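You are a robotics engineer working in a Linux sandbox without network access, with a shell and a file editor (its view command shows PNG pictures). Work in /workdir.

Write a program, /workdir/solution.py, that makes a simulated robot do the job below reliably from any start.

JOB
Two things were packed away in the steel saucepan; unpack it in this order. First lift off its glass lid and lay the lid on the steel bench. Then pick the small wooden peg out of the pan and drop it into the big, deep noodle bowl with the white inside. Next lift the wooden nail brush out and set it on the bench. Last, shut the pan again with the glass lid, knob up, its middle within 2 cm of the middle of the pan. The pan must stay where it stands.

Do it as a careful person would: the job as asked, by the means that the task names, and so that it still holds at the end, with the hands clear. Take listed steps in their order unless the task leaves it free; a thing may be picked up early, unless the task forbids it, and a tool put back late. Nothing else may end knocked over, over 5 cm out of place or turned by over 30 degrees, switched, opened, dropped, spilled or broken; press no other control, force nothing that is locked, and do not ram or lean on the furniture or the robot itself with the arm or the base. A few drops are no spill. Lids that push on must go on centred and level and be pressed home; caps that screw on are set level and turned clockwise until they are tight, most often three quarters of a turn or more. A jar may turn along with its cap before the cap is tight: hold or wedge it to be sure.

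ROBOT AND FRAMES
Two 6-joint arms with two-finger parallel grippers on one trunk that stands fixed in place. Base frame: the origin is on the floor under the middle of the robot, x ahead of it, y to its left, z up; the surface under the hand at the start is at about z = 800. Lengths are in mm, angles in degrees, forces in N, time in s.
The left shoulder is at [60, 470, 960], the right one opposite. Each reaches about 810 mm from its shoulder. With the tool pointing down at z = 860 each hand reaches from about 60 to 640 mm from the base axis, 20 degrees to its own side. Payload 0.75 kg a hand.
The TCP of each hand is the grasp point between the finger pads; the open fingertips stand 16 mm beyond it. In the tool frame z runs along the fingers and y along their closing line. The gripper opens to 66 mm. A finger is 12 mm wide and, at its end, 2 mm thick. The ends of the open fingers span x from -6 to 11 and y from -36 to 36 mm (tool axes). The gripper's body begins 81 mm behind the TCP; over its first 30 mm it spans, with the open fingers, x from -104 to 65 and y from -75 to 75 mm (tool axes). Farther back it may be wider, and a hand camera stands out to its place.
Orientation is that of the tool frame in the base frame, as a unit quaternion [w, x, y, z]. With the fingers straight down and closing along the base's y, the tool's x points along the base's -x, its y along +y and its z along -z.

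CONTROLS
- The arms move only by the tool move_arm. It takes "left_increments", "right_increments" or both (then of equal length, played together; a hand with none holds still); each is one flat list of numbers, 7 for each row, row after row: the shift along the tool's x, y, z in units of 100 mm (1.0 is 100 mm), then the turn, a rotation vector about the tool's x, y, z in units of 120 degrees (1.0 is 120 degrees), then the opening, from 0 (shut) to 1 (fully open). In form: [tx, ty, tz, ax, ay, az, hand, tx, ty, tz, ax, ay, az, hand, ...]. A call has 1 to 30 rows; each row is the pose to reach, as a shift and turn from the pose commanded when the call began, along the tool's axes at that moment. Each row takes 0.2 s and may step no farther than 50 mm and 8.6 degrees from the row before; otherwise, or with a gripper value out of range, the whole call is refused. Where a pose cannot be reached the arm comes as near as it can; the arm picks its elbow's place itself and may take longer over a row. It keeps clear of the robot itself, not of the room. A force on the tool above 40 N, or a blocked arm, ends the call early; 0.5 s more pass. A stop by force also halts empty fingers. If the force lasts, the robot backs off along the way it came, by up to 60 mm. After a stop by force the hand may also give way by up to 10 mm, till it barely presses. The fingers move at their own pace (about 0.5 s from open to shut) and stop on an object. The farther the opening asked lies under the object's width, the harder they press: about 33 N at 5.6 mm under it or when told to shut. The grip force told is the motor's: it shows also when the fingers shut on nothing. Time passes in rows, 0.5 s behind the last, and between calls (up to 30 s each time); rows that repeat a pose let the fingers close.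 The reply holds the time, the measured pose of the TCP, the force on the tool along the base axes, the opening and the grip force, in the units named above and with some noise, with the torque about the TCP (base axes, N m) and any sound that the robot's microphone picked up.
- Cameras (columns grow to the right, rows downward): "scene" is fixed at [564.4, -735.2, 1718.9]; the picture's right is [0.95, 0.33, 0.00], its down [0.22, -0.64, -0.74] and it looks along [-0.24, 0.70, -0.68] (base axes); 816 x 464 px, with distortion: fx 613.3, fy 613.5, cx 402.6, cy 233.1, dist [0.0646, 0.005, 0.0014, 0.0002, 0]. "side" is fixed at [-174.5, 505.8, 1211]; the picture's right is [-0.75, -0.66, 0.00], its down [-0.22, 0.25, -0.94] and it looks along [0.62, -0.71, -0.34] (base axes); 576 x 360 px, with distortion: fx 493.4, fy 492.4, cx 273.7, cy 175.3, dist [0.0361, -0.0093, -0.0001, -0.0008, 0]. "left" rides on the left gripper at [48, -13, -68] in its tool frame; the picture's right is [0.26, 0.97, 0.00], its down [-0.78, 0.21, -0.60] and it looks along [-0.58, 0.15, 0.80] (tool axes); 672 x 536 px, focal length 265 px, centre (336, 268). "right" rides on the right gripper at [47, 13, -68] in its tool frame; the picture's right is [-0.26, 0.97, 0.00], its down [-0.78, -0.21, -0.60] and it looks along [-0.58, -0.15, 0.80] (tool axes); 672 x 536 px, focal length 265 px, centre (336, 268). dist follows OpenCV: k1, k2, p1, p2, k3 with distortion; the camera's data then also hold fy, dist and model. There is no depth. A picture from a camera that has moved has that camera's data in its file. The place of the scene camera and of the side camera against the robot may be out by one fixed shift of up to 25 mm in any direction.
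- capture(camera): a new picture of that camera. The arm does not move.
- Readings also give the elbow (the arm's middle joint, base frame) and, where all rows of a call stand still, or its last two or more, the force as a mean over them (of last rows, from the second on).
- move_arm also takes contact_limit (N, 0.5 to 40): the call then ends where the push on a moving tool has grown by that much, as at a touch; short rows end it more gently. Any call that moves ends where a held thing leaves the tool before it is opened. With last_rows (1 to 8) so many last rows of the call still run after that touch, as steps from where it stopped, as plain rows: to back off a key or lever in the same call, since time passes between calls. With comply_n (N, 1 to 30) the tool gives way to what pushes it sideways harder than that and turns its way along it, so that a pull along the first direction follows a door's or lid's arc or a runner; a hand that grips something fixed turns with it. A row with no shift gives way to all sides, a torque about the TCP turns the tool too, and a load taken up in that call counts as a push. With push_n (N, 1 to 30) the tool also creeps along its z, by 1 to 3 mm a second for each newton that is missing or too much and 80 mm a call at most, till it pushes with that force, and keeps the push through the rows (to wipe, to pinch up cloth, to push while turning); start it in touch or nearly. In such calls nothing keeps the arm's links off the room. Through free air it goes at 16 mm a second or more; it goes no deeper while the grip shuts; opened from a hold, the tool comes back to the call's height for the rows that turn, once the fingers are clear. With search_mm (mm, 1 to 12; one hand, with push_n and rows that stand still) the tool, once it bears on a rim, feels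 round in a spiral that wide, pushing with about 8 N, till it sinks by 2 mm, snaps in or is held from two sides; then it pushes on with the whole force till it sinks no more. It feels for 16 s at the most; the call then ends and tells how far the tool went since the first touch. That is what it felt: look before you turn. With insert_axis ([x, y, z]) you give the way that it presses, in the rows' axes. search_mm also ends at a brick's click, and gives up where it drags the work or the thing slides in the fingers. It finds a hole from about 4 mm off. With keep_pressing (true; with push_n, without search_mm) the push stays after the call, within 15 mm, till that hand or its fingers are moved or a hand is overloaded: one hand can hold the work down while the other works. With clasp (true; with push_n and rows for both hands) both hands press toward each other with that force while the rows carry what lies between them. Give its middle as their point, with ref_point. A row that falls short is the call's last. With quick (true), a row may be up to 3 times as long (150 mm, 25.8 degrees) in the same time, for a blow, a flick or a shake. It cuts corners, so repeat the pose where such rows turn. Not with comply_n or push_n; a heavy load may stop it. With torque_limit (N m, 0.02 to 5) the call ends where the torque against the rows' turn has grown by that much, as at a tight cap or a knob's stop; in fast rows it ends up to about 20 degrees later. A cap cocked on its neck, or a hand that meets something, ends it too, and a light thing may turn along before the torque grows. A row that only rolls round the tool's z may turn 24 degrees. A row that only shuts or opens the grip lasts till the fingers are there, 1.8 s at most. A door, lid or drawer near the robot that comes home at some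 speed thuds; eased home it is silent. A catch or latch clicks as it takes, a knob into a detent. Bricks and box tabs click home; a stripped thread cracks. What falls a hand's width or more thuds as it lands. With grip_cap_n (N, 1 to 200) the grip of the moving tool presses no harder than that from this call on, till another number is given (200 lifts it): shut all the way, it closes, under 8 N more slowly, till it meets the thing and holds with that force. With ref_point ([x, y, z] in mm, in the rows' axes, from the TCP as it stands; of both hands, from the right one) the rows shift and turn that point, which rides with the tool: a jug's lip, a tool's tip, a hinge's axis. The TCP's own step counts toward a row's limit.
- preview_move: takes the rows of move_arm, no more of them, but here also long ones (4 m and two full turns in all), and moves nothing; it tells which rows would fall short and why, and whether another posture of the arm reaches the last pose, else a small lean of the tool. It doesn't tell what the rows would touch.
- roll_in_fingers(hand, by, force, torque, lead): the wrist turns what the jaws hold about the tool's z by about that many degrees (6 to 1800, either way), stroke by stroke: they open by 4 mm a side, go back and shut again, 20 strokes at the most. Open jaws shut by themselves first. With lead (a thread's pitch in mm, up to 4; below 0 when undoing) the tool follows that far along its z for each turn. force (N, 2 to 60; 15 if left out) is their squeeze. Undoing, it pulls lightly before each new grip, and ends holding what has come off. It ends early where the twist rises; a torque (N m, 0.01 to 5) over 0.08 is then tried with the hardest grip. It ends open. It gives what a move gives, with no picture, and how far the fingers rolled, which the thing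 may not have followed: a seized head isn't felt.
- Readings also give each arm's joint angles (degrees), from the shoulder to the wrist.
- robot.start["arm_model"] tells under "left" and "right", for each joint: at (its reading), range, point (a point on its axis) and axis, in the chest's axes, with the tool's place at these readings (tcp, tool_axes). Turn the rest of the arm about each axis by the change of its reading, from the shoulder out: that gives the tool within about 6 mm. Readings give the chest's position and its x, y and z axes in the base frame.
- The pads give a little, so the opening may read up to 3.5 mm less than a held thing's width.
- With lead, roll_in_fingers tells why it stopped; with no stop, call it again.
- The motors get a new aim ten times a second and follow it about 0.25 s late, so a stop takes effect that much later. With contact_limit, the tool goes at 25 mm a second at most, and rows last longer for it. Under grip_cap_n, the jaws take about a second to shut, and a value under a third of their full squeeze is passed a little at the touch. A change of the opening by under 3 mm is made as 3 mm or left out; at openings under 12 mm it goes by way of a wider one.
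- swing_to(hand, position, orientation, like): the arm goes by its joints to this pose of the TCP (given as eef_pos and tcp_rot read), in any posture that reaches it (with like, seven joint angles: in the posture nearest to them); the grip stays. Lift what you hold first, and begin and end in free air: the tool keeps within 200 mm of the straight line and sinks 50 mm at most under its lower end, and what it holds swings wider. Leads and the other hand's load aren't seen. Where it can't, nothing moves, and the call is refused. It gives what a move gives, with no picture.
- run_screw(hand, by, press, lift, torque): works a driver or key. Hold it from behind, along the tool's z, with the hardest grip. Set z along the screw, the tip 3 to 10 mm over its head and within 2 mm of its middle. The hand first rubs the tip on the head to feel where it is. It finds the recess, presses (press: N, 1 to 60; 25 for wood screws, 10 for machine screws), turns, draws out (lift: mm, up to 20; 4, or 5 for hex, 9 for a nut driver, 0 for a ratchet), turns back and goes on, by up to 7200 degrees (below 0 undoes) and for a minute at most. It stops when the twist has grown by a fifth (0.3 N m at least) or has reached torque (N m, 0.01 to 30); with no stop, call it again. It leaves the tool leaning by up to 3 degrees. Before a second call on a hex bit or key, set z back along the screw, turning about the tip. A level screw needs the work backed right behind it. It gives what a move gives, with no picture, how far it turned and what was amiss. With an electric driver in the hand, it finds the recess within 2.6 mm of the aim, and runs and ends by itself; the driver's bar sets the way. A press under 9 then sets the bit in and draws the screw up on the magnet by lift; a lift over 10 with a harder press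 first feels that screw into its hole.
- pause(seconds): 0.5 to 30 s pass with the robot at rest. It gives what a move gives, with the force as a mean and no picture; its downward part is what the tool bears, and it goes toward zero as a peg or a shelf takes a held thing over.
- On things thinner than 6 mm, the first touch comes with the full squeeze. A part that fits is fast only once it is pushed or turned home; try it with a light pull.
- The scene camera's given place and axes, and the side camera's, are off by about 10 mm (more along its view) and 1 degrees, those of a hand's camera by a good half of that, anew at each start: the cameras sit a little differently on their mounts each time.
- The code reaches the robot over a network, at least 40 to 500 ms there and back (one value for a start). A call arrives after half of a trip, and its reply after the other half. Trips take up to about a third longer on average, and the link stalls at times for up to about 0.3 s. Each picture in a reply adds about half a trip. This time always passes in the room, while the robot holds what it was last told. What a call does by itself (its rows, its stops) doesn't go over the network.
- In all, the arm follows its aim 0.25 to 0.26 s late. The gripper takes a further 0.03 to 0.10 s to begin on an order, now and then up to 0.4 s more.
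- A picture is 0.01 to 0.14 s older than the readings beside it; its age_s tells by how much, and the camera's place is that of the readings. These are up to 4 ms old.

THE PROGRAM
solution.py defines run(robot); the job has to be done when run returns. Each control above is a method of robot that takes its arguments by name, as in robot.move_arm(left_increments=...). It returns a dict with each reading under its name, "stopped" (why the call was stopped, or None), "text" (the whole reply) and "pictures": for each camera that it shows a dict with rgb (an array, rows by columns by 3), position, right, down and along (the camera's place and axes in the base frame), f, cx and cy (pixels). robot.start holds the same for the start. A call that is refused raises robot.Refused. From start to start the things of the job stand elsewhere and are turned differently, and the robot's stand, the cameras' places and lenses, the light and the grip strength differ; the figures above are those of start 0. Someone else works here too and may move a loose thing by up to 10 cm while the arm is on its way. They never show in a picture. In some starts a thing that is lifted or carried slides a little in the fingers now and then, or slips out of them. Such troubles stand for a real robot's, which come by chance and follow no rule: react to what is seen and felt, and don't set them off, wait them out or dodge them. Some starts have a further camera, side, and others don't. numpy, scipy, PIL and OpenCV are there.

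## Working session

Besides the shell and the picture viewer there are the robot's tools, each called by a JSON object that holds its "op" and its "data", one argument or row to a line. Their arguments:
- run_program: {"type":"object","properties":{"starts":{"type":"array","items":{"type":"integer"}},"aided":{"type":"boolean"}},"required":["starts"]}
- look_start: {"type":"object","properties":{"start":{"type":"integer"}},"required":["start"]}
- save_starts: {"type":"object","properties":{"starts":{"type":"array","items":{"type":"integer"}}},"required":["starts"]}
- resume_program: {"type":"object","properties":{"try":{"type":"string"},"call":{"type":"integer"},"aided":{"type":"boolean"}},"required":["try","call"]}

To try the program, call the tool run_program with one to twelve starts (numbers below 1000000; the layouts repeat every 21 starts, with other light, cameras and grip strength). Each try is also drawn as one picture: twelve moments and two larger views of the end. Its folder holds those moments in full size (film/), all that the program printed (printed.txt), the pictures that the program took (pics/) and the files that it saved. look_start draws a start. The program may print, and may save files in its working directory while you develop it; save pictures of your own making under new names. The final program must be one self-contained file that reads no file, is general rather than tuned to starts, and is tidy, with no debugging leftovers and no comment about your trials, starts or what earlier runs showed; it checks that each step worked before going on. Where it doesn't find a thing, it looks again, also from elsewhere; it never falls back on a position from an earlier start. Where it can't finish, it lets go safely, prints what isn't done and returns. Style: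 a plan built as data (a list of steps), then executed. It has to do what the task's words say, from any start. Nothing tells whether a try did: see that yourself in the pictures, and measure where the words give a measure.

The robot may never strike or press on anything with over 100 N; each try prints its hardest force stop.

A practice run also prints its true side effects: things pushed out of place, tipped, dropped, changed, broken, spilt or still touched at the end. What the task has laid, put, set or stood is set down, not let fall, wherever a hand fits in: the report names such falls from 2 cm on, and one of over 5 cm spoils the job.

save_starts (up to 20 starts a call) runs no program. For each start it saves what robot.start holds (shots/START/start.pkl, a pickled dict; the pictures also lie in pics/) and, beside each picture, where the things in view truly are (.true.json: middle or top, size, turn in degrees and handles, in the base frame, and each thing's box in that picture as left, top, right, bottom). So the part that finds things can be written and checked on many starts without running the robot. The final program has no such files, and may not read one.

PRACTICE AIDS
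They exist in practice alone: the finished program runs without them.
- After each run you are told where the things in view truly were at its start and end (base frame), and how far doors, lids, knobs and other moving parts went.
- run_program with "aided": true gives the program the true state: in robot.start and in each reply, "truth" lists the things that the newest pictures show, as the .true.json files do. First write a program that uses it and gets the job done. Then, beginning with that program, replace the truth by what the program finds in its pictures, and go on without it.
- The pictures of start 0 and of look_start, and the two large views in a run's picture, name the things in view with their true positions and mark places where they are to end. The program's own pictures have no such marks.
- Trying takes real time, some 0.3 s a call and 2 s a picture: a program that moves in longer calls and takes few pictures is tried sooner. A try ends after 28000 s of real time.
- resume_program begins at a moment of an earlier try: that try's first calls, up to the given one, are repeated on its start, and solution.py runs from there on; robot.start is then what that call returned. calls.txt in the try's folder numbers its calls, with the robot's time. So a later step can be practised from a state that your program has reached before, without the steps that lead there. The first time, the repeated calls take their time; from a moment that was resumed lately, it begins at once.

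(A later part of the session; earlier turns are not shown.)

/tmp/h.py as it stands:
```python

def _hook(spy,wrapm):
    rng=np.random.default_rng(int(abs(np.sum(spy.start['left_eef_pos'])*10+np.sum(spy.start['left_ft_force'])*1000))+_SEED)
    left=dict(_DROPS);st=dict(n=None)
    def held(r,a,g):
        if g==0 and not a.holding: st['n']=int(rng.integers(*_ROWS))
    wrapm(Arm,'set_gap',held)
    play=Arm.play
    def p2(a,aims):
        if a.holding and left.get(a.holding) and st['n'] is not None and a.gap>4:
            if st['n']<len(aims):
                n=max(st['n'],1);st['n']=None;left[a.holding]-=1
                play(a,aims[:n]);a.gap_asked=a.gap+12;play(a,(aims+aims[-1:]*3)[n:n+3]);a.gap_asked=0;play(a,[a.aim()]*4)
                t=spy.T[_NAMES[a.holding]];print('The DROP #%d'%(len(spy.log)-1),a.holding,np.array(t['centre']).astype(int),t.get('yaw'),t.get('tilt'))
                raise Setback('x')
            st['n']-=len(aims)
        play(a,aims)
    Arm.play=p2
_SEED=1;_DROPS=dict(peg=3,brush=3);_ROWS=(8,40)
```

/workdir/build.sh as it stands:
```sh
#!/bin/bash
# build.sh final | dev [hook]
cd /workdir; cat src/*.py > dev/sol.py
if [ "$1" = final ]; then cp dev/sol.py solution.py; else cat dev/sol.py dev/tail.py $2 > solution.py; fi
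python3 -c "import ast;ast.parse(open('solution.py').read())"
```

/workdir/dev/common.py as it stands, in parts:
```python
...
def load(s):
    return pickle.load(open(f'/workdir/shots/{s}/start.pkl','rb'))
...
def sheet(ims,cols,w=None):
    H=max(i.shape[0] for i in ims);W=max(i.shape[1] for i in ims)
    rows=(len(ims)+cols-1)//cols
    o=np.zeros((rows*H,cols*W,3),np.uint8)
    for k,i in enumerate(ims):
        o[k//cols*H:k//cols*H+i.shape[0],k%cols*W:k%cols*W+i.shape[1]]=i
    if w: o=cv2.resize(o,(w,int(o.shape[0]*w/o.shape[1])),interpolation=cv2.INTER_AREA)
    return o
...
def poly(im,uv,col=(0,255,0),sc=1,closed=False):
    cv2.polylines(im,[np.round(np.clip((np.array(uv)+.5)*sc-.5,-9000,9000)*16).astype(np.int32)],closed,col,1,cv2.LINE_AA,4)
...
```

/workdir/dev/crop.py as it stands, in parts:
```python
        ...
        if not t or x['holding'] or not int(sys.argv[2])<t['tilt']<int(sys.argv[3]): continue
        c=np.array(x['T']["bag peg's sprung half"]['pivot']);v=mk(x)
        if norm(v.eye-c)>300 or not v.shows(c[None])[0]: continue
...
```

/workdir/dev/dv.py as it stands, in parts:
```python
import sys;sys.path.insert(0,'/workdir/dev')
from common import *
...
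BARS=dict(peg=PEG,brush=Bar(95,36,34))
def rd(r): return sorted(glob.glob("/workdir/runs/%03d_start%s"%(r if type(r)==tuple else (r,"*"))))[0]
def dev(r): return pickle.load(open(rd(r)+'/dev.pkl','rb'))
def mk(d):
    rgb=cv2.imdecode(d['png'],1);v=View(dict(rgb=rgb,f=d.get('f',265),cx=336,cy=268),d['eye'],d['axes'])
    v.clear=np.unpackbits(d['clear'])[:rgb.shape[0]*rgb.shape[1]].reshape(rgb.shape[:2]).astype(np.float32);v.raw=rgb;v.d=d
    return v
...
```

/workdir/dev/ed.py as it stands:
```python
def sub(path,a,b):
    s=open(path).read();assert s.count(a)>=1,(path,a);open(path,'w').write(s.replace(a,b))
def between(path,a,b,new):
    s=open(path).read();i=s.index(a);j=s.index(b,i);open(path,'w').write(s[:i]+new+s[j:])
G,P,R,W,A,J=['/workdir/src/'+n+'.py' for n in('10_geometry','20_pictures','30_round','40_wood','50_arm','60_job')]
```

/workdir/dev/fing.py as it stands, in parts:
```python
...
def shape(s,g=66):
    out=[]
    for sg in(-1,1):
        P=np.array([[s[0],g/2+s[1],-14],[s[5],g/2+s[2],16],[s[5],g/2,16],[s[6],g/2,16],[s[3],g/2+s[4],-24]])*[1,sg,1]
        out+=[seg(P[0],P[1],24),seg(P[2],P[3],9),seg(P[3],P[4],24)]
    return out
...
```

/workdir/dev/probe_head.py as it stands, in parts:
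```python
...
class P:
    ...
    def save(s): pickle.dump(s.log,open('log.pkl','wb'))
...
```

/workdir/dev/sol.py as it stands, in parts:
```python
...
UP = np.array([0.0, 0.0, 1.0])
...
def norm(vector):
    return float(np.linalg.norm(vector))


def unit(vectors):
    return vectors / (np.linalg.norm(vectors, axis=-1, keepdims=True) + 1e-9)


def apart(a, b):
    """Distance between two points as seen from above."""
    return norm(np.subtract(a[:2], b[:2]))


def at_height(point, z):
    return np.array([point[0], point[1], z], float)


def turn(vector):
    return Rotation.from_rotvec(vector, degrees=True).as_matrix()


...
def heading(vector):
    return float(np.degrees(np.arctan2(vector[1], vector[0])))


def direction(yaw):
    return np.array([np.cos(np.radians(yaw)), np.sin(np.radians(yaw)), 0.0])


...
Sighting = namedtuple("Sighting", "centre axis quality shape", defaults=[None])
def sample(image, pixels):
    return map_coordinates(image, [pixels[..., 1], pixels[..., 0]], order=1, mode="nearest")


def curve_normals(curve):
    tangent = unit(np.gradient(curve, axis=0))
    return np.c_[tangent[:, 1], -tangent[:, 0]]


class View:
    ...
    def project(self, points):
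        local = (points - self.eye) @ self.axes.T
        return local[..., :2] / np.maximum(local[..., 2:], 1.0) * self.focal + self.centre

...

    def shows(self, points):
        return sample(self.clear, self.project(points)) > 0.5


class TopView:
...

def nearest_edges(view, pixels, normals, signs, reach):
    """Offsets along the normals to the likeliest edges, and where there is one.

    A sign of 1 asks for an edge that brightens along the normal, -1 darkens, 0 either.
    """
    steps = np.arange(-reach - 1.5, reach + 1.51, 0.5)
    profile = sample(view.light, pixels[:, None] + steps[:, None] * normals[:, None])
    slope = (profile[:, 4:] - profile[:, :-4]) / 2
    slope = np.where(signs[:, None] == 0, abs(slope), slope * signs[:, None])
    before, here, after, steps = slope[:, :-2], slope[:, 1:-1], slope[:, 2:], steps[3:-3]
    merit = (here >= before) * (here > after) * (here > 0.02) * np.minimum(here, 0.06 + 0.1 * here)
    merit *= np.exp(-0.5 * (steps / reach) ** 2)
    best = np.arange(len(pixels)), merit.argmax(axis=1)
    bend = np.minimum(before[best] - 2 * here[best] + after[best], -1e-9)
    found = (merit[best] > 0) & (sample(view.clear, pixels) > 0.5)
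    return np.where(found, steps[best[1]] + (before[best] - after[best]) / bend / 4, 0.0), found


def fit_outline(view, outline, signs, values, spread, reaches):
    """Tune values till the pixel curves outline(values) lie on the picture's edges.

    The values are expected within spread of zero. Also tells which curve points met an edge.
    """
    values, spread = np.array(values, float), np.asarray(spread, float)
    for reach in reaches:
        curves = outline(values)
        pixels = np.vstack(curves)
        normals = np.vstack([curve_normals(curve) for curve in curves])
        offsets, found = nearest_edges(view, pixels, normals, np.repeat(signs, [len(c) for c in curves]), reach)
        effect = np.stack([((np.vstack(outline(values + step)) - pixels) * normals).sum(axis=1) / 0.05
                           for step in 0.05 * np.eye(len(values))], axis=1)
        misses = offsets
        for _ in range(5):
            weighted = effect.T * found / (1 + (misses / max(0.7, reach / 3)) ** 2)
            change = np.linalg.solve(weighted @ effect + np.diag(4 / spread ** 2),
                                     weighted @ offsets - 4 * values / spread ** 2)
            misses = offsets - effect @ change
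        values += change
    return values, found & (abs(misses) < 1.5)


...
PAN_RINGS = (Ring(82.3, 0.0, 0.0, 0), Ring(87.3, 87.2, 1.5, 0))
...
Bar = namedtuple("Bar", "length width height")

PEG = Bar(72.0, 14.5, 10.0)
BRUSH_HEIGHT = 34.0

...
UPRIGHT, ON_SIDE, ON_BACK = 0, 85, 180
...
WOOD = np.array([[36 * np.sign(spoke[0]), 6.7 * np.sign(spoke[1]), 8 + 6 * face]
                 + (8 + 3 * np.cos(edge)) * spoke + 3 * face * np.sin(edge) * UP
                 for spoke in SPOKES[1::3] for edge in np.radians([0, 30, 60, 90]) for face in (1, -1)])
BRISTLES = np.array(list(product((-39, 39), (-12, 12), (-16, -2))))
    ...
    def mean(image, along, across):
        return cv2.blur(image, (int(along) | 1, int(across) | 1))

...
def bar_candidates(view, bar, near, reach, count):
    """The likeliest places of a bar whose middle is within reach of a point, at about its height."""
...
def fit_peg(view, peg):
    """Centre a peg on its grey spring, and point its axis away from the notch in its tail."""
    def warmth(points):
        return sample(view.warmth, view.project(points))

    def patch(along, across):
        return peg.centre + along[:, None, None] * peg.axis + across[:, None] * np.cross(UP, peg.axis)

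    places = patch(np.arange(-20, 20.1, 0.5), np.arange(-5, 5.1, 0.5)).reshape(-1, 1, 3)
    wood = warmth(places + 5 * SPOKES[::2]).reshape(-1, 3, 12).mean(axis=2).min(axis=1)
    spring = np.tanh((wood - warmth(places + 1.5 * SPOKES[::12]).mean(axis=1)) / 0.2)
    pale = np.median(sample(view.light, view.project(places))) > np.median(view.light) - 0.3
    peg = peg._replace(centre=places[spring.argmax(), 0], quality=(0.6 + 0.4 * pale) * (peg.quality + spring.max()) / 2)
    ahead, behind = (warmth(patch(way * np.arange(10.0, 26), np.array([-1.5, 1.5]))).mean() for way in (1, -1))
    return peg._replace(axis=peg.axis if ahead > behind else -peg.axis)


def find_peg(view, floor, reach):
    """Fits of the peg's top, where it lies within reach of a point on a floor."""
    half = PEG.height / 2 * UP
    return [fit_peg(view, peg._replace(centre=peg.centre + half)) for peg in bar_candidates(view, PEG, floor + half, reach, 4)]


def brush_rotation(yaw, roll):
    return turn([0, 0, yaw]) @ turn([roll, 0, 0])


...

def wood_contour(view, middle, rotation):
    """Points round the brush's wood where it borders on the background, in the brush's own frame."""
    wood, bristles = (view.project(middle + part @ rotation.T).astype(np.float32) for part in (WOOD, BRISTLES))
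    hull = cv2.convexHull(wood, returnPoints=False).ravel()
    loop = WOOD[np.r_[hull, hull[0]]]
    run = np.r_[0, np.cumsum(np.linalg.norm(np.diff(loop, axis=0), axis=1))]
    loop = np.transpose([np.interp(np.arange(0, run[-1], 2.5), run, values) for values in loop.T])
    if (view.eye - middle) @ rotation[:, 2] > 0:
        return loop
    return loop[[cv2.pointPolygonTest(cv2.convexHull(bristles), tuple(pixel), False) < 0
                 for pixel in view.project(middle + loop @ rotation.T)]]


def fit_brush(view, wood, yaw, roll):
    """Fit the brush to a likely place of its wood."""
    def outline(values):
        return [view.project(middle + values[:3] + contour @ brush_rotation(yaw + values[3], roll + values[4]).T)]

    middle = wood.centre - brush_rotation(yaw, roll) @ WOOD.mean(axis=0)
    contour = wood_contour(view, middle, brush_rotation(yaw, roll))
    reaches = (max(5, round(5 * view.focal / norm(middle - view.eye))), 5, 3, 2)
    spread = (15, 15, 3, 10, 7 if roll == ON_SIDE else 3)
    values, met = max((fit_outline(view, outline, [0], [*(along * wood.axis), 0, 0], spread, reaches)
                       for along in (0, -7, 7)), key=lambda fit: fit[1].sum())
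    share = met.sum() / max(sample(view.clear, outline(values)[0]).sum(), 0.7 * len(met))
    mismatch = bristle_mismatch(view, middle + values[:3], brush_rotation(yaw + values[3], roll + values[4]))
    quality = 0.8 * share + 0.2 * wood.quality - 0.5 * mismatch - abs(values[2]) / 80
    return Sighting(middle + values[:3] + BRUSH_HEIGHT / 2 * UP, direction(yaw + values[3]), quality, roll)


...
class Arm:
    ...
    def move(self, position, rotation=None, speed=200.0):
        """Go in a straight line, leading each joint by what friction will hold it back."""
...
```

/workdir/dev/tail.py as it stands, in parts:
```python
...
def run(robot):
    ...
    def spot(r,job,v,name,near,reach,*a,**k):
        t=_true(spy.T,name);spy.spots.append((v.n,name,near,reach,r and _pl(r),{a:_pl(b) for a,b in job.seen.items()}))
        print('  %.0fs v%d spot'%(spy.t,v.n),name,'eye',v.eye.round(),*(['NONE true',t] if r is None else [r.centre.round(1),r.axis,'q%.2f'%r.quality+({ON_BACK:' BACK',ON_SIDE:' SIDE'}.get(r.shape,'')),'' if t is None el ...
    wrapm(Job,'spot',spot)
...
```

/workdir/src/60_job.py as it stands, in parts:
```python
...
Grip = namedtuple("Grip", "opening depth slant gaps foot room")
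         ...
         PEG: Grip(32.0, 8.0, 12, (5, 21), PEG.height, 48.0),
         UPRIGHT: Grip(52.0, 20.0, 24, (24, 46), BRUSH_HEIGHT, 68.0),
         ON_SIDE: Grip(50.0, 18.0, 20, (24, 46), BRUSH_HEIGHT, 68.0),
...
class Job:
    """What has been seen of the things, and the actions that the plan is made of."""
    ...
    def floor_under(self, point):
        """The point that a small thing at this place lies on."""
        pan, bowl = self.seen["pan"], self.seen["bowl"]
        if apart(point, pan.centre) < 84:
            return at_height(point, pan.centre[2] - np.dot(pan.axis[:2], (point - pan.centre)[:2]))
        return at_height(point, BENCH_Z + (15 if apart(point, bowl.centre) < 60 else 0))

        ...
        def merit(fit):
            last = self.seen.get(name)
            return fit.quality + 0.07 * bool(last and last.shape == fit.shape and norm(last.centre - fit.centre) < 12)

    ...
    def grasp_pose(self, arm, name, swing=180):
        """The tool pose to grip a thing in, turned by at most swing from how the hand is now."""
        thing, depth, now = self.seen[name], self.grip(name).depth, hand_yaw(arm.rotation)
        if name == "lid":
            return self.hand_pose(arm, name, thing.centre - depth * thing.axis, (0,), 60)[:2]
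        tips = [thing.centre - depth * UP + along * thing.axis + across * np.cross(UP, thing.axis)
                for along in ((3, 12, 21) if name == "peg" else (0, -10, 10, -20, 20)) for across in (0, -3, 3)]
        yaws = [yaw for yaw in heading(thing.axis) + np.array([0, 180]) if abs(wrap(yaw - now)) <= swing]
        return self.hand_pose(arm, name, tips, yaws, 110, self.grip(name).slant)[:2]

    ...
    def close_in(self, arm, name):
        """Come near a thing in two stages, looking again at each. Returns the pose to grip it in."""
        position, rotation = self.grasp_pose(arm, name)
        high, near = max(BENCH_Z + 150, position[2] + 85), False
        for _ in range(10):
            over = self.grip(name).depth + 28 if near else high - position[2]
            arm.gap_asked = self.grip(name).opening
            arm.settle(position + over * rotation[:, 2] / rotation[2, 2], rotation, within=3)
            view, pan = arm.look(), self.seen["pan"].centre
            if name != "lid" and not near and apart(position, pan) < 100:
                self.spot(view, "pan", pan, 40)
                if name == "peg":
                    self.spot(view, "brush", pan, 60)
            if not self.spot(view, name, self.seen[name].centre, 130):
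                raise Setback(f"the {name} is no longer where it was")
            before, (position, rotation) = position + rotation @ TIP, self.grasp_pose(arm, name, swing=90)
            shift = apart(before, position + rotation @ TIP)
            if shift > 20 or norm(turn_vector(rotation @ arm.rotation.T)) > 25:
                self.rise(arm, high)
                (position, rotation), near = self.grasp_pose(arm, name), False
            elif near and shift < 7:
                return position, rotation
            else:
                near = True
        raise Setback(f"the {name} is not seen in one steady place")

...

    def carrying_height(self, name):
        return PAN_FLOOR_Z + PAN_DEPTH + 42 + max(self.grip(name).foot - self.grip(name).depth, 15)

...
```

View /workdir/v/a.png

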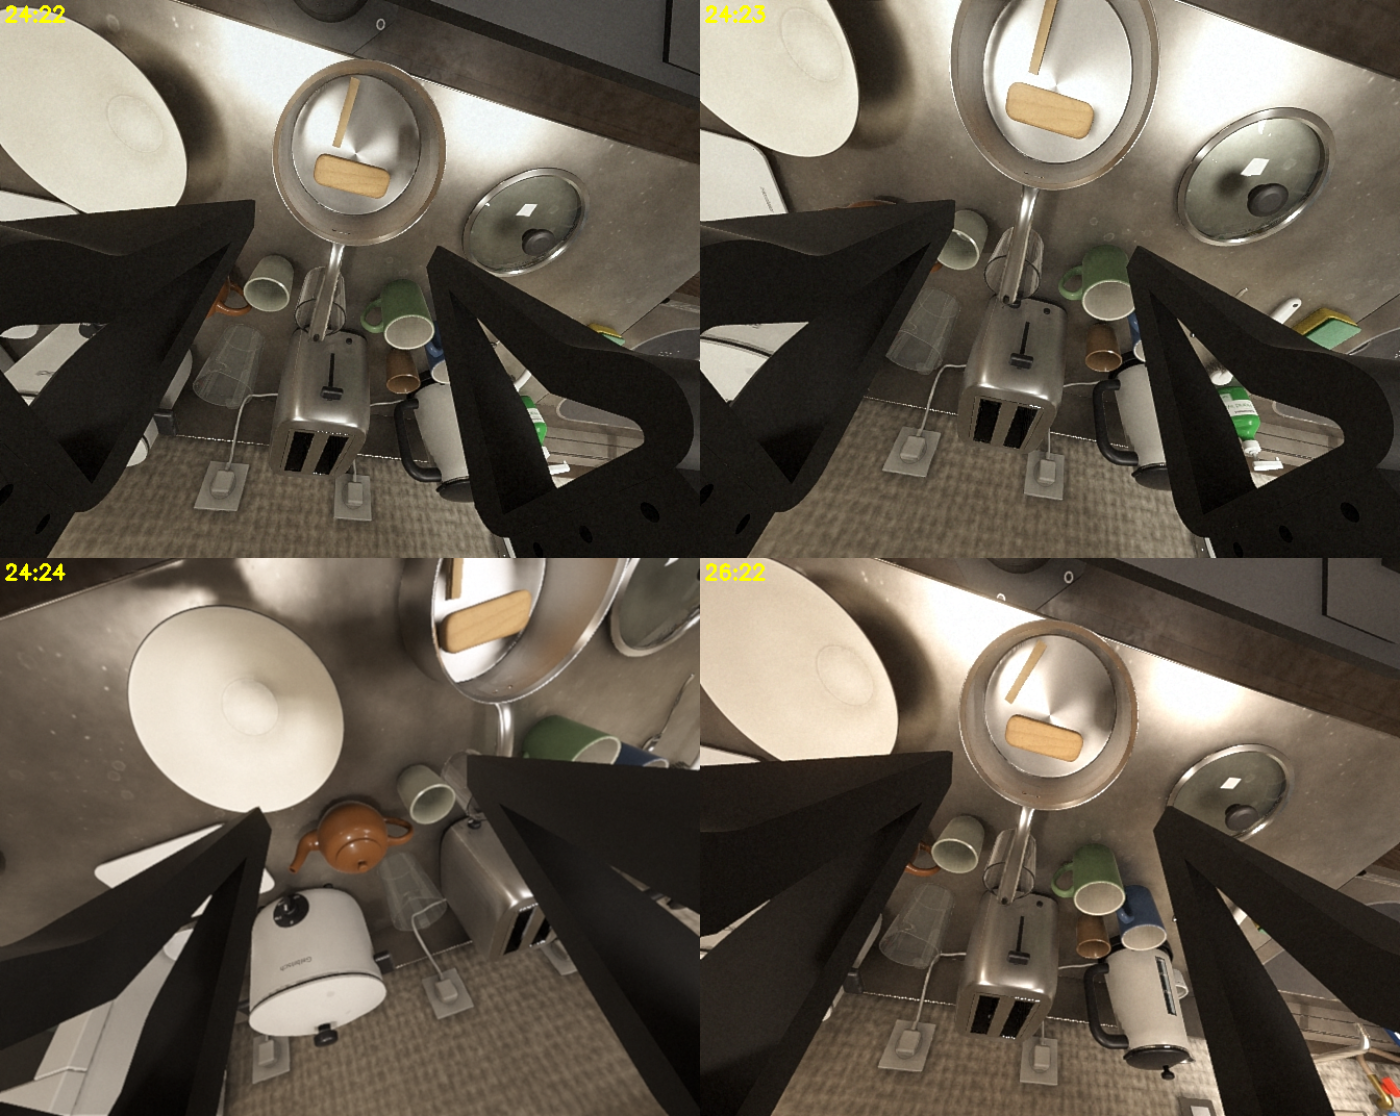

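```bash
cd /workdir && cat > dev/pegset.py <<'E'
import sys;sys.path.insert(0,'/workdir/dev')
from dv import *
def pegviews(pats):
  for pat in pats:
    for d in sorted(glob.glob('/workdir/runs/'+pat)):
        D=pickle.load(open(d+'/dev.pkl','rb'))
        for n,name,near,reach,r,seen in D['spots']:
            if name!='peg': continue
            x=D['views'][n];T=x['T'];v=mk(x)
            c=np.array(T["bag peg's sprung half"]['pivot']);t=T['bag peg']
            if norm(c-t['centre'])>12: c=np.array(t['centre'])
            j=Job.__new__(Job);j.seen={k:Sighting(*s) for k,s in seen.items()}
            yield d.split('/')[-1].replace('_start',':')+':%d'%n,v,j,near,reach,c,t
E
cat > /tmp/t.py <<'E'
import sys;sys.path.insert(0,'/workdir/dev')
from pegset import *
SIDE=Bar(72.,10.,13.)
def fit_side(view,peg):
    corners=np.array(list(product((-36,36),(-5,5),(-6.5,6.5))))
    R=turn([0,0,heading(peg.axis)])
    hull=cv2.convexHull(view.project(peg.centre+corners@R.T).astype(np.float32),returnPoints=False).ravel()
    loop=corners[np.r_[hull,hull[0]]]
    run=np.r_[0,np.cumsum(np.linalg.norm(np.diff(view.project(peg.centre+loop@R.T),axis=0),axis=1))]
    loop=np.transpose([np.interp(np.linspace(0,run[-1],80,endpoint=False),run,x) for x in loop.T])
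    def outline(values): return [view.project(peg.centre+values[:3]+loop@(turn([0,0,values[3]])@R).T)]
    L=view.light;view.light=view.warmth
    r=max(4,round(4*view.focal/norm(peg.centre-view.eye)))
    values,met=max((fit_outline(view,outline,[-1],[*(a*peg.axis),0],(15,15,6,10),(r,4,3,2)) for a in(0,-6,6)),key=lambda f:f[1].sum())
    view.light=L
    p=outline(values)[0];n=curve_normals(p)
    e=lambda k:sample(view.warmth,p-k*n)-sample(view.warmth,p+k*n)
    ends=abs(loop[:,0])>35.9
    ins=view.project(peg.centre+values[:3]+np.arange(-30,31,2)[:,None]*direction(heading(peg.axis)+values[3]))
    return peg.centre+values[:3],[peg.quality,met.mean(),np.tanh(e(1.5)/.2).mean(),np.tanh(e(1.5)/.2)[ends].mean(),np.median(e(1.5)),np.median(sample(L,ins))-np.median(L),np.std(sample(view.warmth,ins)),values[2]]
rows=[]
for name,v,j,near,reach,c,t in pegviews(['020*','017*']):
    for k in bar_candidates(v,SIDE,j.floor_under(near)+6.5*UP,reach,4):
        p,f=fit_side(v,k);good=norm(np.cross(unit(p-v.eye),c-v.eye))<15
        rows.append((name,good,60<t['tilt']<120,np.array(f),p.round(),(p-c).round()))
pickle.dump(rows,open('/tmp/rows.pkl','wb'))
print('side');[print(r[0],r[3],r[5]) for r in rows if r[1] and r[2]]
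F=np.array([r[3] for r in rows if r[1] and not r[2]]);print('flat',len(F));print(np.percentile(F,[0,10,50],axis=0))
print('false');[print(r[0],r[3],r[4]) for r in sorted((r for r in rows if not r[1]),key=lambda r:-r[3][2])[:10]]
E
time python3 /tmp/t.py
```

```text
side
020:23:29 [0.75 1.   0.76 0.76 0.19 0.52 0.01 1.33] [1. 7. 0.]
020:23:30 [0.9  0.99 0.8  0.65 0.26 0.62 0.02 0.39] [-6.  2. -0.]
020:23:30 [0.37 0.69 0.59 0.12 0.25 0.62 0.09 3.47] [12.  1.  3.]
020:23:31 [0.88 0.79 0.59 0.17 0.2  0.5  0.03 3.33] [-6.  6.  6.]
020:23:31 [0.45 0.55 0.48 0.21 0.15 0.46 0.16 3.29] [13.  4.  6.]
020:23:32 [ 0.9   1.    0.83  0.81  0.25  0.29  0.03 -0.2 ] [0. 6. 2.]
020:23:33 [0.75 0.7  0.63 0.41 0.19 0.74 0.01 6.92] [-1.  3.  6.]
020:23:34 [0.83 0.95 0.74 0.67 0.21 0.69 0.03 0.23] [ 4.  7. -0.]
020:23:35 [0.51 0.59 0.46 0.11 0.17 0.45 0.07 1.26] [4. 7. 9.]
020:23:36 [0.86 0.9  0.77 0.68 0.25 0.37 0.01 0.22] [ 3.  9. -7.]
020:24:22 [ 0.83  1.    0.8   0.73  0.23  0.59  0.02 -0.1 ] [-3.  2. -1.]
020:24:23 [ 0.65  0.74  0.72  0.39  0.23  0.54  0.03 -1.34] [-3.  0.  2.]
020:24:33 [0.23 0.38 0.42 0.38 0.14 0.46 0.01 0.04] [ 5.  3. -8.]
020:24:37 [ 0.6   0.69  0.66  0.37  0.22  0.54  0.03 -1.26] [-3.  1.  2.]
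020:26:22 [ 0.87  1.    0.88  0.79  0.3   0.68  0.03 -2.62] [ 5.  5. -5.]
020:26:23 [0.71 0.81 0.73 0.55 0.22 0.57 0.03 0.21] [2. 5. 3.]
flat 71
[[ 0.17  0.17  0.13 -0.1   0.   -0.12  0.01 -6.65]
 [ 0.33  0.29  0.23  0.02  0.01  0.08  0.05 -1.55]
 [ 0.47  0.41  0.33  0.15  0.05  0.32  0.12  0.35]]
false
020:26:32 [ 0.88  0.8   0.87  0.54  0.4   0.07  0.04 -1.49] [560. 739. 805.]
020:23:43 [ 0.86  0.66  0.8   0.64  0.33 -0.03  0.02 -0.4 ] [577. 677. 806.]
020:24:43 [ 0.43  0.6   0.79  0.61  0.32  0.18  0.07 -1.08] [557. 688. 805.]
020:24:43 [ 0.87  0.66  0.79  0.62  0.33  0.2   0.05 -1.45] [560. 688. 805.]
020:24:43 [ 0.74  0.74  0.77  0.36  0.4   0.3   0.13 -1.49] [529. 723. 805.]
020:23:43 [ 0.8   0.78  0.76  0.37  0.4   0.27  0.13 -1.52] [535. 717. 805.]
020:24:31 [ 0.72  0.74  0.72  0.63  0.24 -0.24  0.05  0.99] [ 593. -133.  807.]
020:23:41 [ 0.47  0.75  0.7   0.71  0.26 -0.22  0.05  0.54] [ 587. -118.  822.]
020:26:32 [ 0.59  0.59  0.68  0.3   0.31  0.    0.21 -1.72] [595. 735. 805.]
020:23:43 [ 0.43  0.7   0.68  0.42  0.37  0.26  0.2  -1.08] [534. 701. 805.]
real	0m52.580s
user	1m1.633s
sys	0m3.554s
```

```bash
cd /workdir && cat > /tmp/e.py <<'E'
import sys;sys.path.insert(0,'/workdir/dev')
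from ed import *
sub(P,'def nearest_edges(view, pixels, normals, signs, reach):','def nearest_edges(image, pixels, normals, signs, reach):')
sub(P,'profile = sample(view.light, pixels[:, None]','profile = sample(image, pixels[:, None]')
sub(P,'found = (merit[best] > 0) & (sample(view.clear, pixels) > 0.5)','found = merit[best] > 0')
sub(P,'def fit_outline(view, outline, signs, values, spread, reaches):','def fit_outline(view, outline, signs, values, spread, reaches, by_colour=False):')
sub(P,'''        offsets, found = nearest_edges(view, pixels, normals, np.repeat(signs, [len(c) for c in curves]), reach)
''','''        offsets, found = nearest_edges(view.warmth if by_colour else view.light, pixels, normals,
                                       np.repeat(signs, [len(curve) for curve in curves]), reach)
        found &= sample(view.clear, pixels) > 0.5
''')
sub(P,'''    def shows(self, points):''','''    def contour(self, points, count):
        """Points all round the outline of a convex body."""
        hull = cv2.convexHull(self.project(points).astype(np.float32), returnPoints=False).ravel()
        loop = points[np.r_[hull, hull[0]]]
        run = np.r_[0, np.cumsum(np.linalg.norm(np.diff(self.project(loop), axis=0), axis=1))]
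        return np.transpose([np.interp(np.arange(count) / count * run[-1], run, values) for values in loop.T])

    def shows(self, points):''')
sub(W,'PEG = Bar(72.0, 14.5, 10.0)\n','PEG, PEG_ON_EDGE = Bar(72.0, 14.5, 10.0), Bar(72.0, 10.0, 13.0)\n')
between(W,'def find_peg(','def brush_rotation(','''def fit_peg_on_edge(view, peg):
    """Fit a peg that hides its spring: a plain bar of one colour with a sharp outline."""
    def outline(values):
        return [view.project(peg.centre + values[:3] + contour @ turn([0, 0, values[3]]).T)]

    corners = np.array(list(product((-0.5, 0.5), repeat=3))) * PEG_ON_EDGE @ turn([0, 0, heading(peg.axis)]).T
    contour = view.contour(peg.centre + corners, 80) - peg.centre
    reaches = (max(4, round(4 * view.focal / norm(peg.centre - view.eye))), 4, 3, 2)
    values, met = max((fit_outline(view, outline, [-1], [*(along * peg.axis), 0], (15, 15, 6, 10), reaches, True)
                       for along in (0, -6, 6)), key=lambda fit: fit[1].sum())
    middle, axis, pixels = peg.centre + values[:3], turn([0, 0, values[3]]) @ peg.axis, outline(values)[0]
    inside, outside = (sample(view.warmth, pixels + step * curve_normals(pixels)) for step in (-1.5, 1.5))
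    spine = view.project(middle + np.arange(-28, 29, 2)[:, None] * axis)
    quality = met.mean() * np.tanh((inside - outside) / 0.15).mean() - 2 * sample(view.warmth, spine).std()
    pale = np.median(sample(view.light, spine)) - np.median(view.light)
    return Sighting(at_height(middle, peg.centre[2] + PEG_ON_EDGE.height / 2), axis,
                    quality * np.clip(0.85 + pale / 2, 0.6, 1), PEG_ON_EDGE)


def find_peg(view, floor, reach):
    """Fits of the peg's top, where it lies within reach of a point on a floor."""
    return [fit(view, peg) for bar, fit in ((PEG, fit_peg), (PEG_ON_EDGE, fit_peg_on_edge))
            for peg in bar_candidates(view, bar, floor + bar.height / 2 * UP, reach, 4)]


''')
sub(W,'''    places = patch(np.arange(-20''','''    peg = peg._replace(centre=peg.centre + PEG.height / 2 * UP)
    places = patch(np.arange(-20''')
between(W,'def wood_contour(','def fit_brush(','''def wood_contour(view, middle, rotation):
    """Points round the brush's wood where it borders on the background, in the brush's own frame."""
    loop = view.contour(middle + WOOD @ rotation.T, 100)
    if (view.eye - middle) @ rotation[:, 2] < 0:
        bristles = cv2.convexHull(view.project(middle + BRISTLES @ rotation.T).astype(np.float32))
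        loop = loop[[cv2.pointPolygonTest(bristles, tuple(pixel), False) < 0 for pixel in view.project(loop)]]
    return (loop - middle) @ rotation


''')
sub(J,'''         UPRIGHT: Grip(''','''         PEG_ON_EDGE: Grip(30.0, 11.0, 12, (5, 21), PEG_ON_EDGE.height, 48.0),
         UPRIGHT: Grip(''')
sub(J,'((3, 12, 21) if name == "peg" else','((3, 12, 21) if thing.shape == PEG else')
sub(J,'''        if name == "peg":
            arm.move(arm.position + 3 * UP - 6 * self.seen[name].axis, speed=15)
''','''        if name == "peg":
            self.draw_out_peg(arm)
''')
sub(J,'''    def carrying_height(self, name):''','''    def draw_out_peg(self, arm):
        """Where the held peg's end is under the brush's wood, slide it out, as far as the pan's wall allows."""
        peg, brush = self.seen["peg"], self.seen["brush"]
        for half in (PEG.length / 2 * peg.axis, -PEG.length / 2 * peg.axis):
            along, across, _ = abs((peg.centre + half - brush.centre) @ brush_rotation(heading(brush.axis), 0))
            slack = min(6, PAN_RINGS[0].radius - 5 - apart(peg.centre - half, self.seen["pan"].centre))
            if along < 52 and across < 24 and slack > 2:
                arm.move(arm.position + 3 * UP - slack * unit(half), speed=15)
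                return

    def carrying_height(self, name):''')
sub('/workdir/dev/tail.py',"ON_SIDE:' SIDE'}","ON_SIDE:' SIDE',PEG_ON_EDGE:' EDGE'}")
E
python3 /tmp/e.py; ./build.sh dev /tmp/h.py; cat > dev/pegs.py <<'E'
import sys;sys.path.insert(0,'/workdir/dev')
from pegset import *
G=[];B=[];S=[]
for name,v,j,near,reach,c,t in pegviews(sys.argv[1:]):
    F=sorted(find_peg(v,j.floor_under(near),reach),key=lambda f:-f.quality)
    ok=lambda f:norm(np.cross(unit(f.centre-5*UP-v.eye),c-v.eye))<18
    g=[f for f in F if ok(f)];b=[f for f in F if not ok(f)];side=60<t['tilt']<120
    if g: (S if side else G).append((round(float(g[0].quality),2),name,'E'*(g[0].shape==PEG_ON_EDGE)+'!'*bool(b and b[0].quality>g[0].quality)))
    if b: B.append((round(float(b[0].quality),2),name,'E'*(b[0].shape==PEG_ON_EDGE),*b[0].centre[:2].astype(int).tolist()))
print('side',S);print('flat',len(G),sorted(G)[:6],[g for g in G if g[2]]);print('false',sorted(B)[::-1][:8])
E
time python3 dev/pegs.py '020*' '017*'
```

```text
side [(0.85, '020:23:29', 'E'), (0.82, '020:23:30', 'E'), (0.46, '020:23:31', 'E'), (0.85, '020:23:32', 'E'), (0.49, '020:23:33', 'E'), (0.74, '020:23:34', 'E'), (0.19, '020:23:35', 'E!'), (0.75, '020:23:36', 'E'), (0.85, '020:24:22', 'E'), (0.52, '020:24:23', 'E'), (-0.05, '020:24:24', 'E!'), (0.39, '020:24:33', ''), (0.45, '020:24:37', 'E'), (0.89, '020:26:22', 'E'), (0.61, '020:26:23', 'E')]
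flat 70 [(-0.04, '020:23:25', 'E!'), (0.52, '020:23:21', ''), (0.53, '020:23:20', ''), (0.55, '020:23:24', ''), (0.57, '020:23:22', ''), (0.57, '020:23:23', '!')] [(0.57, '020:23:23', '!'), (-0.04, '020:23:25', 'E!'), (0.58, '017:18:21', '!')]
false [(0.8, '017:18:21', '', 314, -170), (0.67, '020:23:25', '', 271, 133), (0.65, '020:24:26', '', 588, -131), (0.65, '020:23:28', '', 322, 140), (0.63, '020:26:20', '', 331, 197), (0.63, '017:29:23', '', 441, -35), (0.61, '020:23:27', '', 320, 133), (0.6, '020:26:31', '', 608, -84)]
real	1m45.085s
user	2m4.851s
sys	0m7.116s
```

```bash
cd /workdir && cat > dev/pegshow.py <<'E'
import sys;sys.path.insert(0,'/workdir/dev')
from pegset import *
want=sys.argv[1:];ims=[]
for name,v,j,near,reach,c,t in pegviews(sorted({'%s_start%s'%tuple(w.split(':')[:2]) for w in want})):
    if name not in want: continue
    F=sorted(find_peg(v,j.floor_under(near),reach),key=lambda f:-f.quality)[:2]
    m=F[0].centre;p=v.project(m);r=265*70/((m-v.eye)@v.axes[2]);k=150/r
    im=cv2.warpAffine(v.raw,np.array([[k,0,150-p[0]*k],[0,k,150-p[1]*k]]),(300,300),flags=cv2.INTER_CUBIC)
    for f,col in zip(F,((0,255,0),(0,0,255))):
        n=np.cross(UP,f.axis);b=f.shape
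        poly(im,(v.project(np.array([f.centre+i*36*f.axis+j*b.width/2*n for i,j in((1,1),(1,-1),(-1,-1),(-1,1))]))-p)*k+150,col,closed=True)
    ims.append(lab(im,name+' '+' '.join('%.2f'%f.quality+'E'*(f.shape!=PEG) for f in F)))
save('/workdir/v/a.png',sheet(ims,4))
E
python3 dev/pegshow.py 017:18:21 020:23:25 020:24:26 020:23:28 020:26:20 017:29:23 020:23:23 020:23:31
```

```text
(no output)
```

View /workdir/v/a.png

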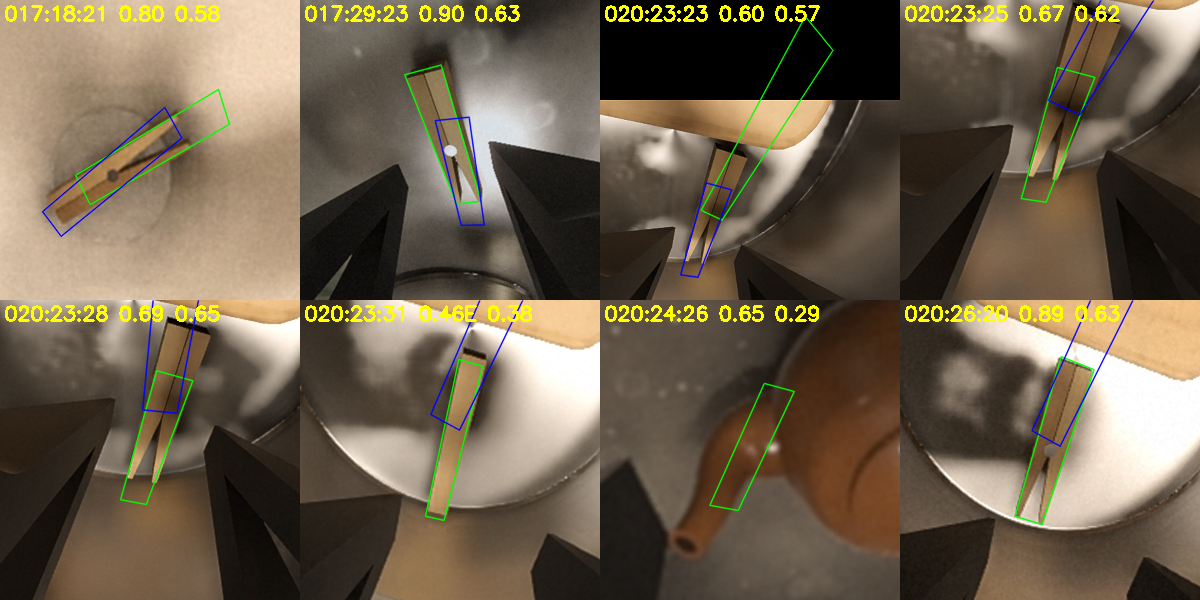

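```bash
cd /workdir && cat > /tmp/t.py <<'E'
import sys;sys.path.insert(0,'/workdir/dev')
from pegset import *
def fit2(view,peg):
    def outline(values): return [view.project(peg.centre+values[:3]+contour@turn([0,0,values[3]]).T)]
    corners=np.array(list(product((-0.5,0.5),repeat=3)))*peg.shape@turn([0,0,heading(peg.axis)]).T
    contour=view.contour(peg.centre+corners,80)-peg.centre
    reaches=(max(4,round(4*view.focal/norm(peg.centre-view.eye))),4,3,2)
    values,met=max((fit_outline(view,outline,[-1],[*(a*peg.axis),0],(15,15,6,10),reaches,True) for a in(0,-6,6)),key=lambda f:f[1].sum())
    middle,axis,pixels=peg.centre+values[:3],turn([0,0,values[3]])@peg.axis,outline(values)[0]
    k=max(1.5,view.focal/norm(middle-view.eye));n=curve_normals(pixels)
    e=sample(view.warmth,pixels-k*n)-sample(view.warmth,pixels+k*n)
    spine=view.project(middle+np.arange(-29,30,2)[:,None]*axis);w=sample(view.warmth,spine)
    half=slice(0,12) if w[:12].mean()>w[-12:].mean() else slice(18,30)
    rgb=np.log([np.median(sample(view.rgb[...,i],spine[half]))+20 for i in range(3)])
    return middle,axis*(1 if half.start else -1),[peg.quality,met.mean(),np.tanh(e/.15).mean(),w[half].std(),np.median(sample(view.light,spine[half]))-np.median(view.light),(rgb[0]-rgb[1])/(rgb[0]-rgb[2]+1e-3),rgb[0]-rgb[2]]
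rows=[]
for name,v,j,near,reach,c,t in pegviews(['020*','017*','016*']):
  for bar in(PEG,PEG_ON_EDGE):
    for k in bar_candidates(v,bar,j.floor_under(near)+bar.height/2*UP,reach,4):
        p,a,f=fit2(v,k);old=fit_peg(v,k) if bar==PEG else None
        at=lambda p:v.eye+(p-v.eye)*(c[2]-v.eye[2])/(p-v.eye)[2]-c
        rows.append(dict(name=name,edge=bar!=PEG,side=60<t['tilt']<120,f=np.array(f),p=p,a=a,d=at(p),old=old and (old.quality,at(old.centre),old.axis),bowl=apart(c,j.seen['bowl'].centre)<60,t=t))
pickle.dump(rows,open('/tmp/rows.pkl','wb'))
E
time python3 /tmp/t.py; cat > /tmp/u.py <<'E'
import pickle,numpy as np,collections
np.set_printoptions(precision=2,suppress=True,linewidth=200)
R=pickle.load(open('/tmp/rows.pkl','rb'));V=collections.defaultdict(list)
def Q(r):
    b,m,e,s,p,h,w=r['f'];return (b+m+e)/3-s
for r in R: r['q']=Q(r);r['n']=np.linalg.norm(r['d']);V[r['name']].append(r)
T=[max((r for r in v if r['n']<40),key=lambda r:r['q'],default=None) for v in V.values()];T=[t for t in T if t]
for nm,sel in(('flat',lambda r:not r['side'] and not r['bowl']),('bowl',lambda r:r['bowl']),('side',lambda r:r['side'])):
    X=[r for r in T if sel(r)];print(nm,len(X),'wrongshape',sum(r['edge']!=r['side'] for r in X));print(np.percentile([[r['q'],*r['f'],r['n']] for r in X],[0,5,50,95,100],axis=0))
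for r in sorted((r for r in R if r['n']>=40),key=lambda r:-r['q'])[:14]: print(r['name'],'E'*r['edge'],'%.2f'%r['q'],r['f'],r['p'][:2].round())
print('near');
for r in sorted((r for r in R if 40<=r['n']<160),key=lambda r:-r['q'])[:6]: print(r['name'],'E'*r['edge'],'%.2f'%r['q'],r['f'],r['p'][:2].round())
E
python3 /tmp/u.py
```

```text
flat 101 wrongshape 0
[[ 0.6   0.65  0.53  0.47  0.   -0.41  0.32  0.31  0.65]
 [ 0.63  0.7   0.57  0.59  0.01 -0.    0.32  0.41  1.13]
 [ 0.77  0.76  0.85  0.76  0.01  0.31  0.37  0.53  4.31]
 [ 0.82  0.82  0.94  0.85  0.04  0.56  0.43  0.71  8.51]
 [ 0.88  0.83  0.95  0.91  0.15  0.77  0.44  0.74 13.3 ]]
bowl 17 wrongshape 0
[[0.67 0.68 0.6  0.67 0.   0.02 0.32 0.43 1.72]
 [0.71 0.7  0.63 0.74 0.   0.03 0.32 0.45 1.93]
 [0.8  0.8  0.88 0.82 0.01 0.31 0.35 0.59 4.84]
 [0.88 0.83 0.96 0.88 0.06 0.45 0.38 0.67 6.71]
 [0.89 0.86 0.97 0.88 0.06 0.46 0.39 0.73 7.32]]
side 15 wrongshape 1
[[ 0.38  0.31  0.24  0.54  0.   -0.09  0.34  0.43  3.2 ]
 [ 0.4   0.34  0.33  0.56  0.    0.1   0.35  0.43  3.4 ]
 [ 0.77  0.75  0.81  0.81  0.01  0.45  0.37  0.49  6.63]
 [ 0.93  0.9   1.    0.92  0.02  0.63  0.4   0.58 24.62]
 [ 0.93  0.9   1.    0.95  0.02  0.64  0.4   0.59 27.83]]
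020:26:32 E 0.85 [0.88 0.8  0.9  0.02 0.02 0.22 0.85] [560. 739.]
020:24:31  0.80 [ 0.82  0.78  0.84  0.01 -0.23  0.48  0.86] [ 594. -134.]
020:23:43 E 0.78 [0.86 0.66 0.86 0.01 0.11 0.2  0.73] [577. 677.]
020:24:43 E 0.77 [0.87 0.66 0.85 0.03 0.2  0.16 0.63] [560. 688.]
020:23:43 E 0.77 [0.8  0.78 0.79 0.02 0.29 0.19 0.73] [535. 717.]
020:24:43 E 0.74 [0.74 0.74 0.79 0.02 0.32 0.16 0.72] [529. 723.]
020:24:31 E 0.73 [ 0.72  0.74  0.8   0.02 -0.22  0.48  0.87] [ 593. -133.]
020:24:26  0.69 [ 0.68  0.65  0.75  0.01 -0.21  0.49  0.87] [ 601. -148.]
020:26:28  0.68 [ 0.76  0.72  0.73  0.06 -0.26  0.47  0.92] [594. -90.]
020:23:41  0.68 [ 0.56  0.75  0.82  0.03 -0.22  0.46  0.85] [ 588. -119.]
020:26:32  0.68 [0.93 0.53 0.67 0.03 0.14 0.21 0.72] [558. 743.]
020:24:42 E 0.66 [ 0.92  0.56  0.59  0.03  0.02 -0.03  0.46] [558. 688.]
020:23:44 E 0.65 [ 0.9   0.56  0.61  0.04 -0.03  0.03  0.5 ] [563. 684.]
020:23:42  0.63 [ 0.56  0.78  0.79  0.08 -0.19  0.48  0.85] [ 593. -116.]
near
020:24:19 E 0.55 [0.56 0.61 0.54 0.02 0.36 0.39 0.33] [296.  78.]
016:18:20 E 0.53 [ 0.46  0.57  0.6   0.01 -0.41  0.5   0.88] [604. -19.]
020:23:29 E 0.53 [0.48 0.69 0.47 0.02 0.15 0.42 0.43] [233. 147.]
020:24:19 E 0.52 [0.47 0.61 0.51 0.01 0.42 0.39 0.33] [312.  71.]
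020:23:34 E 0.51 [ 0.44  0.8   0.58  0.1  -0.49  0.51  0.47] [227. 237.]
016:18:21 E 0.49 [ 0.34  0.6   0.61  0.03 -0.4   0.5   0.87] [601. -20.]
real	2m10.425s
user	2m31.993s
sys	0m9.565s
```

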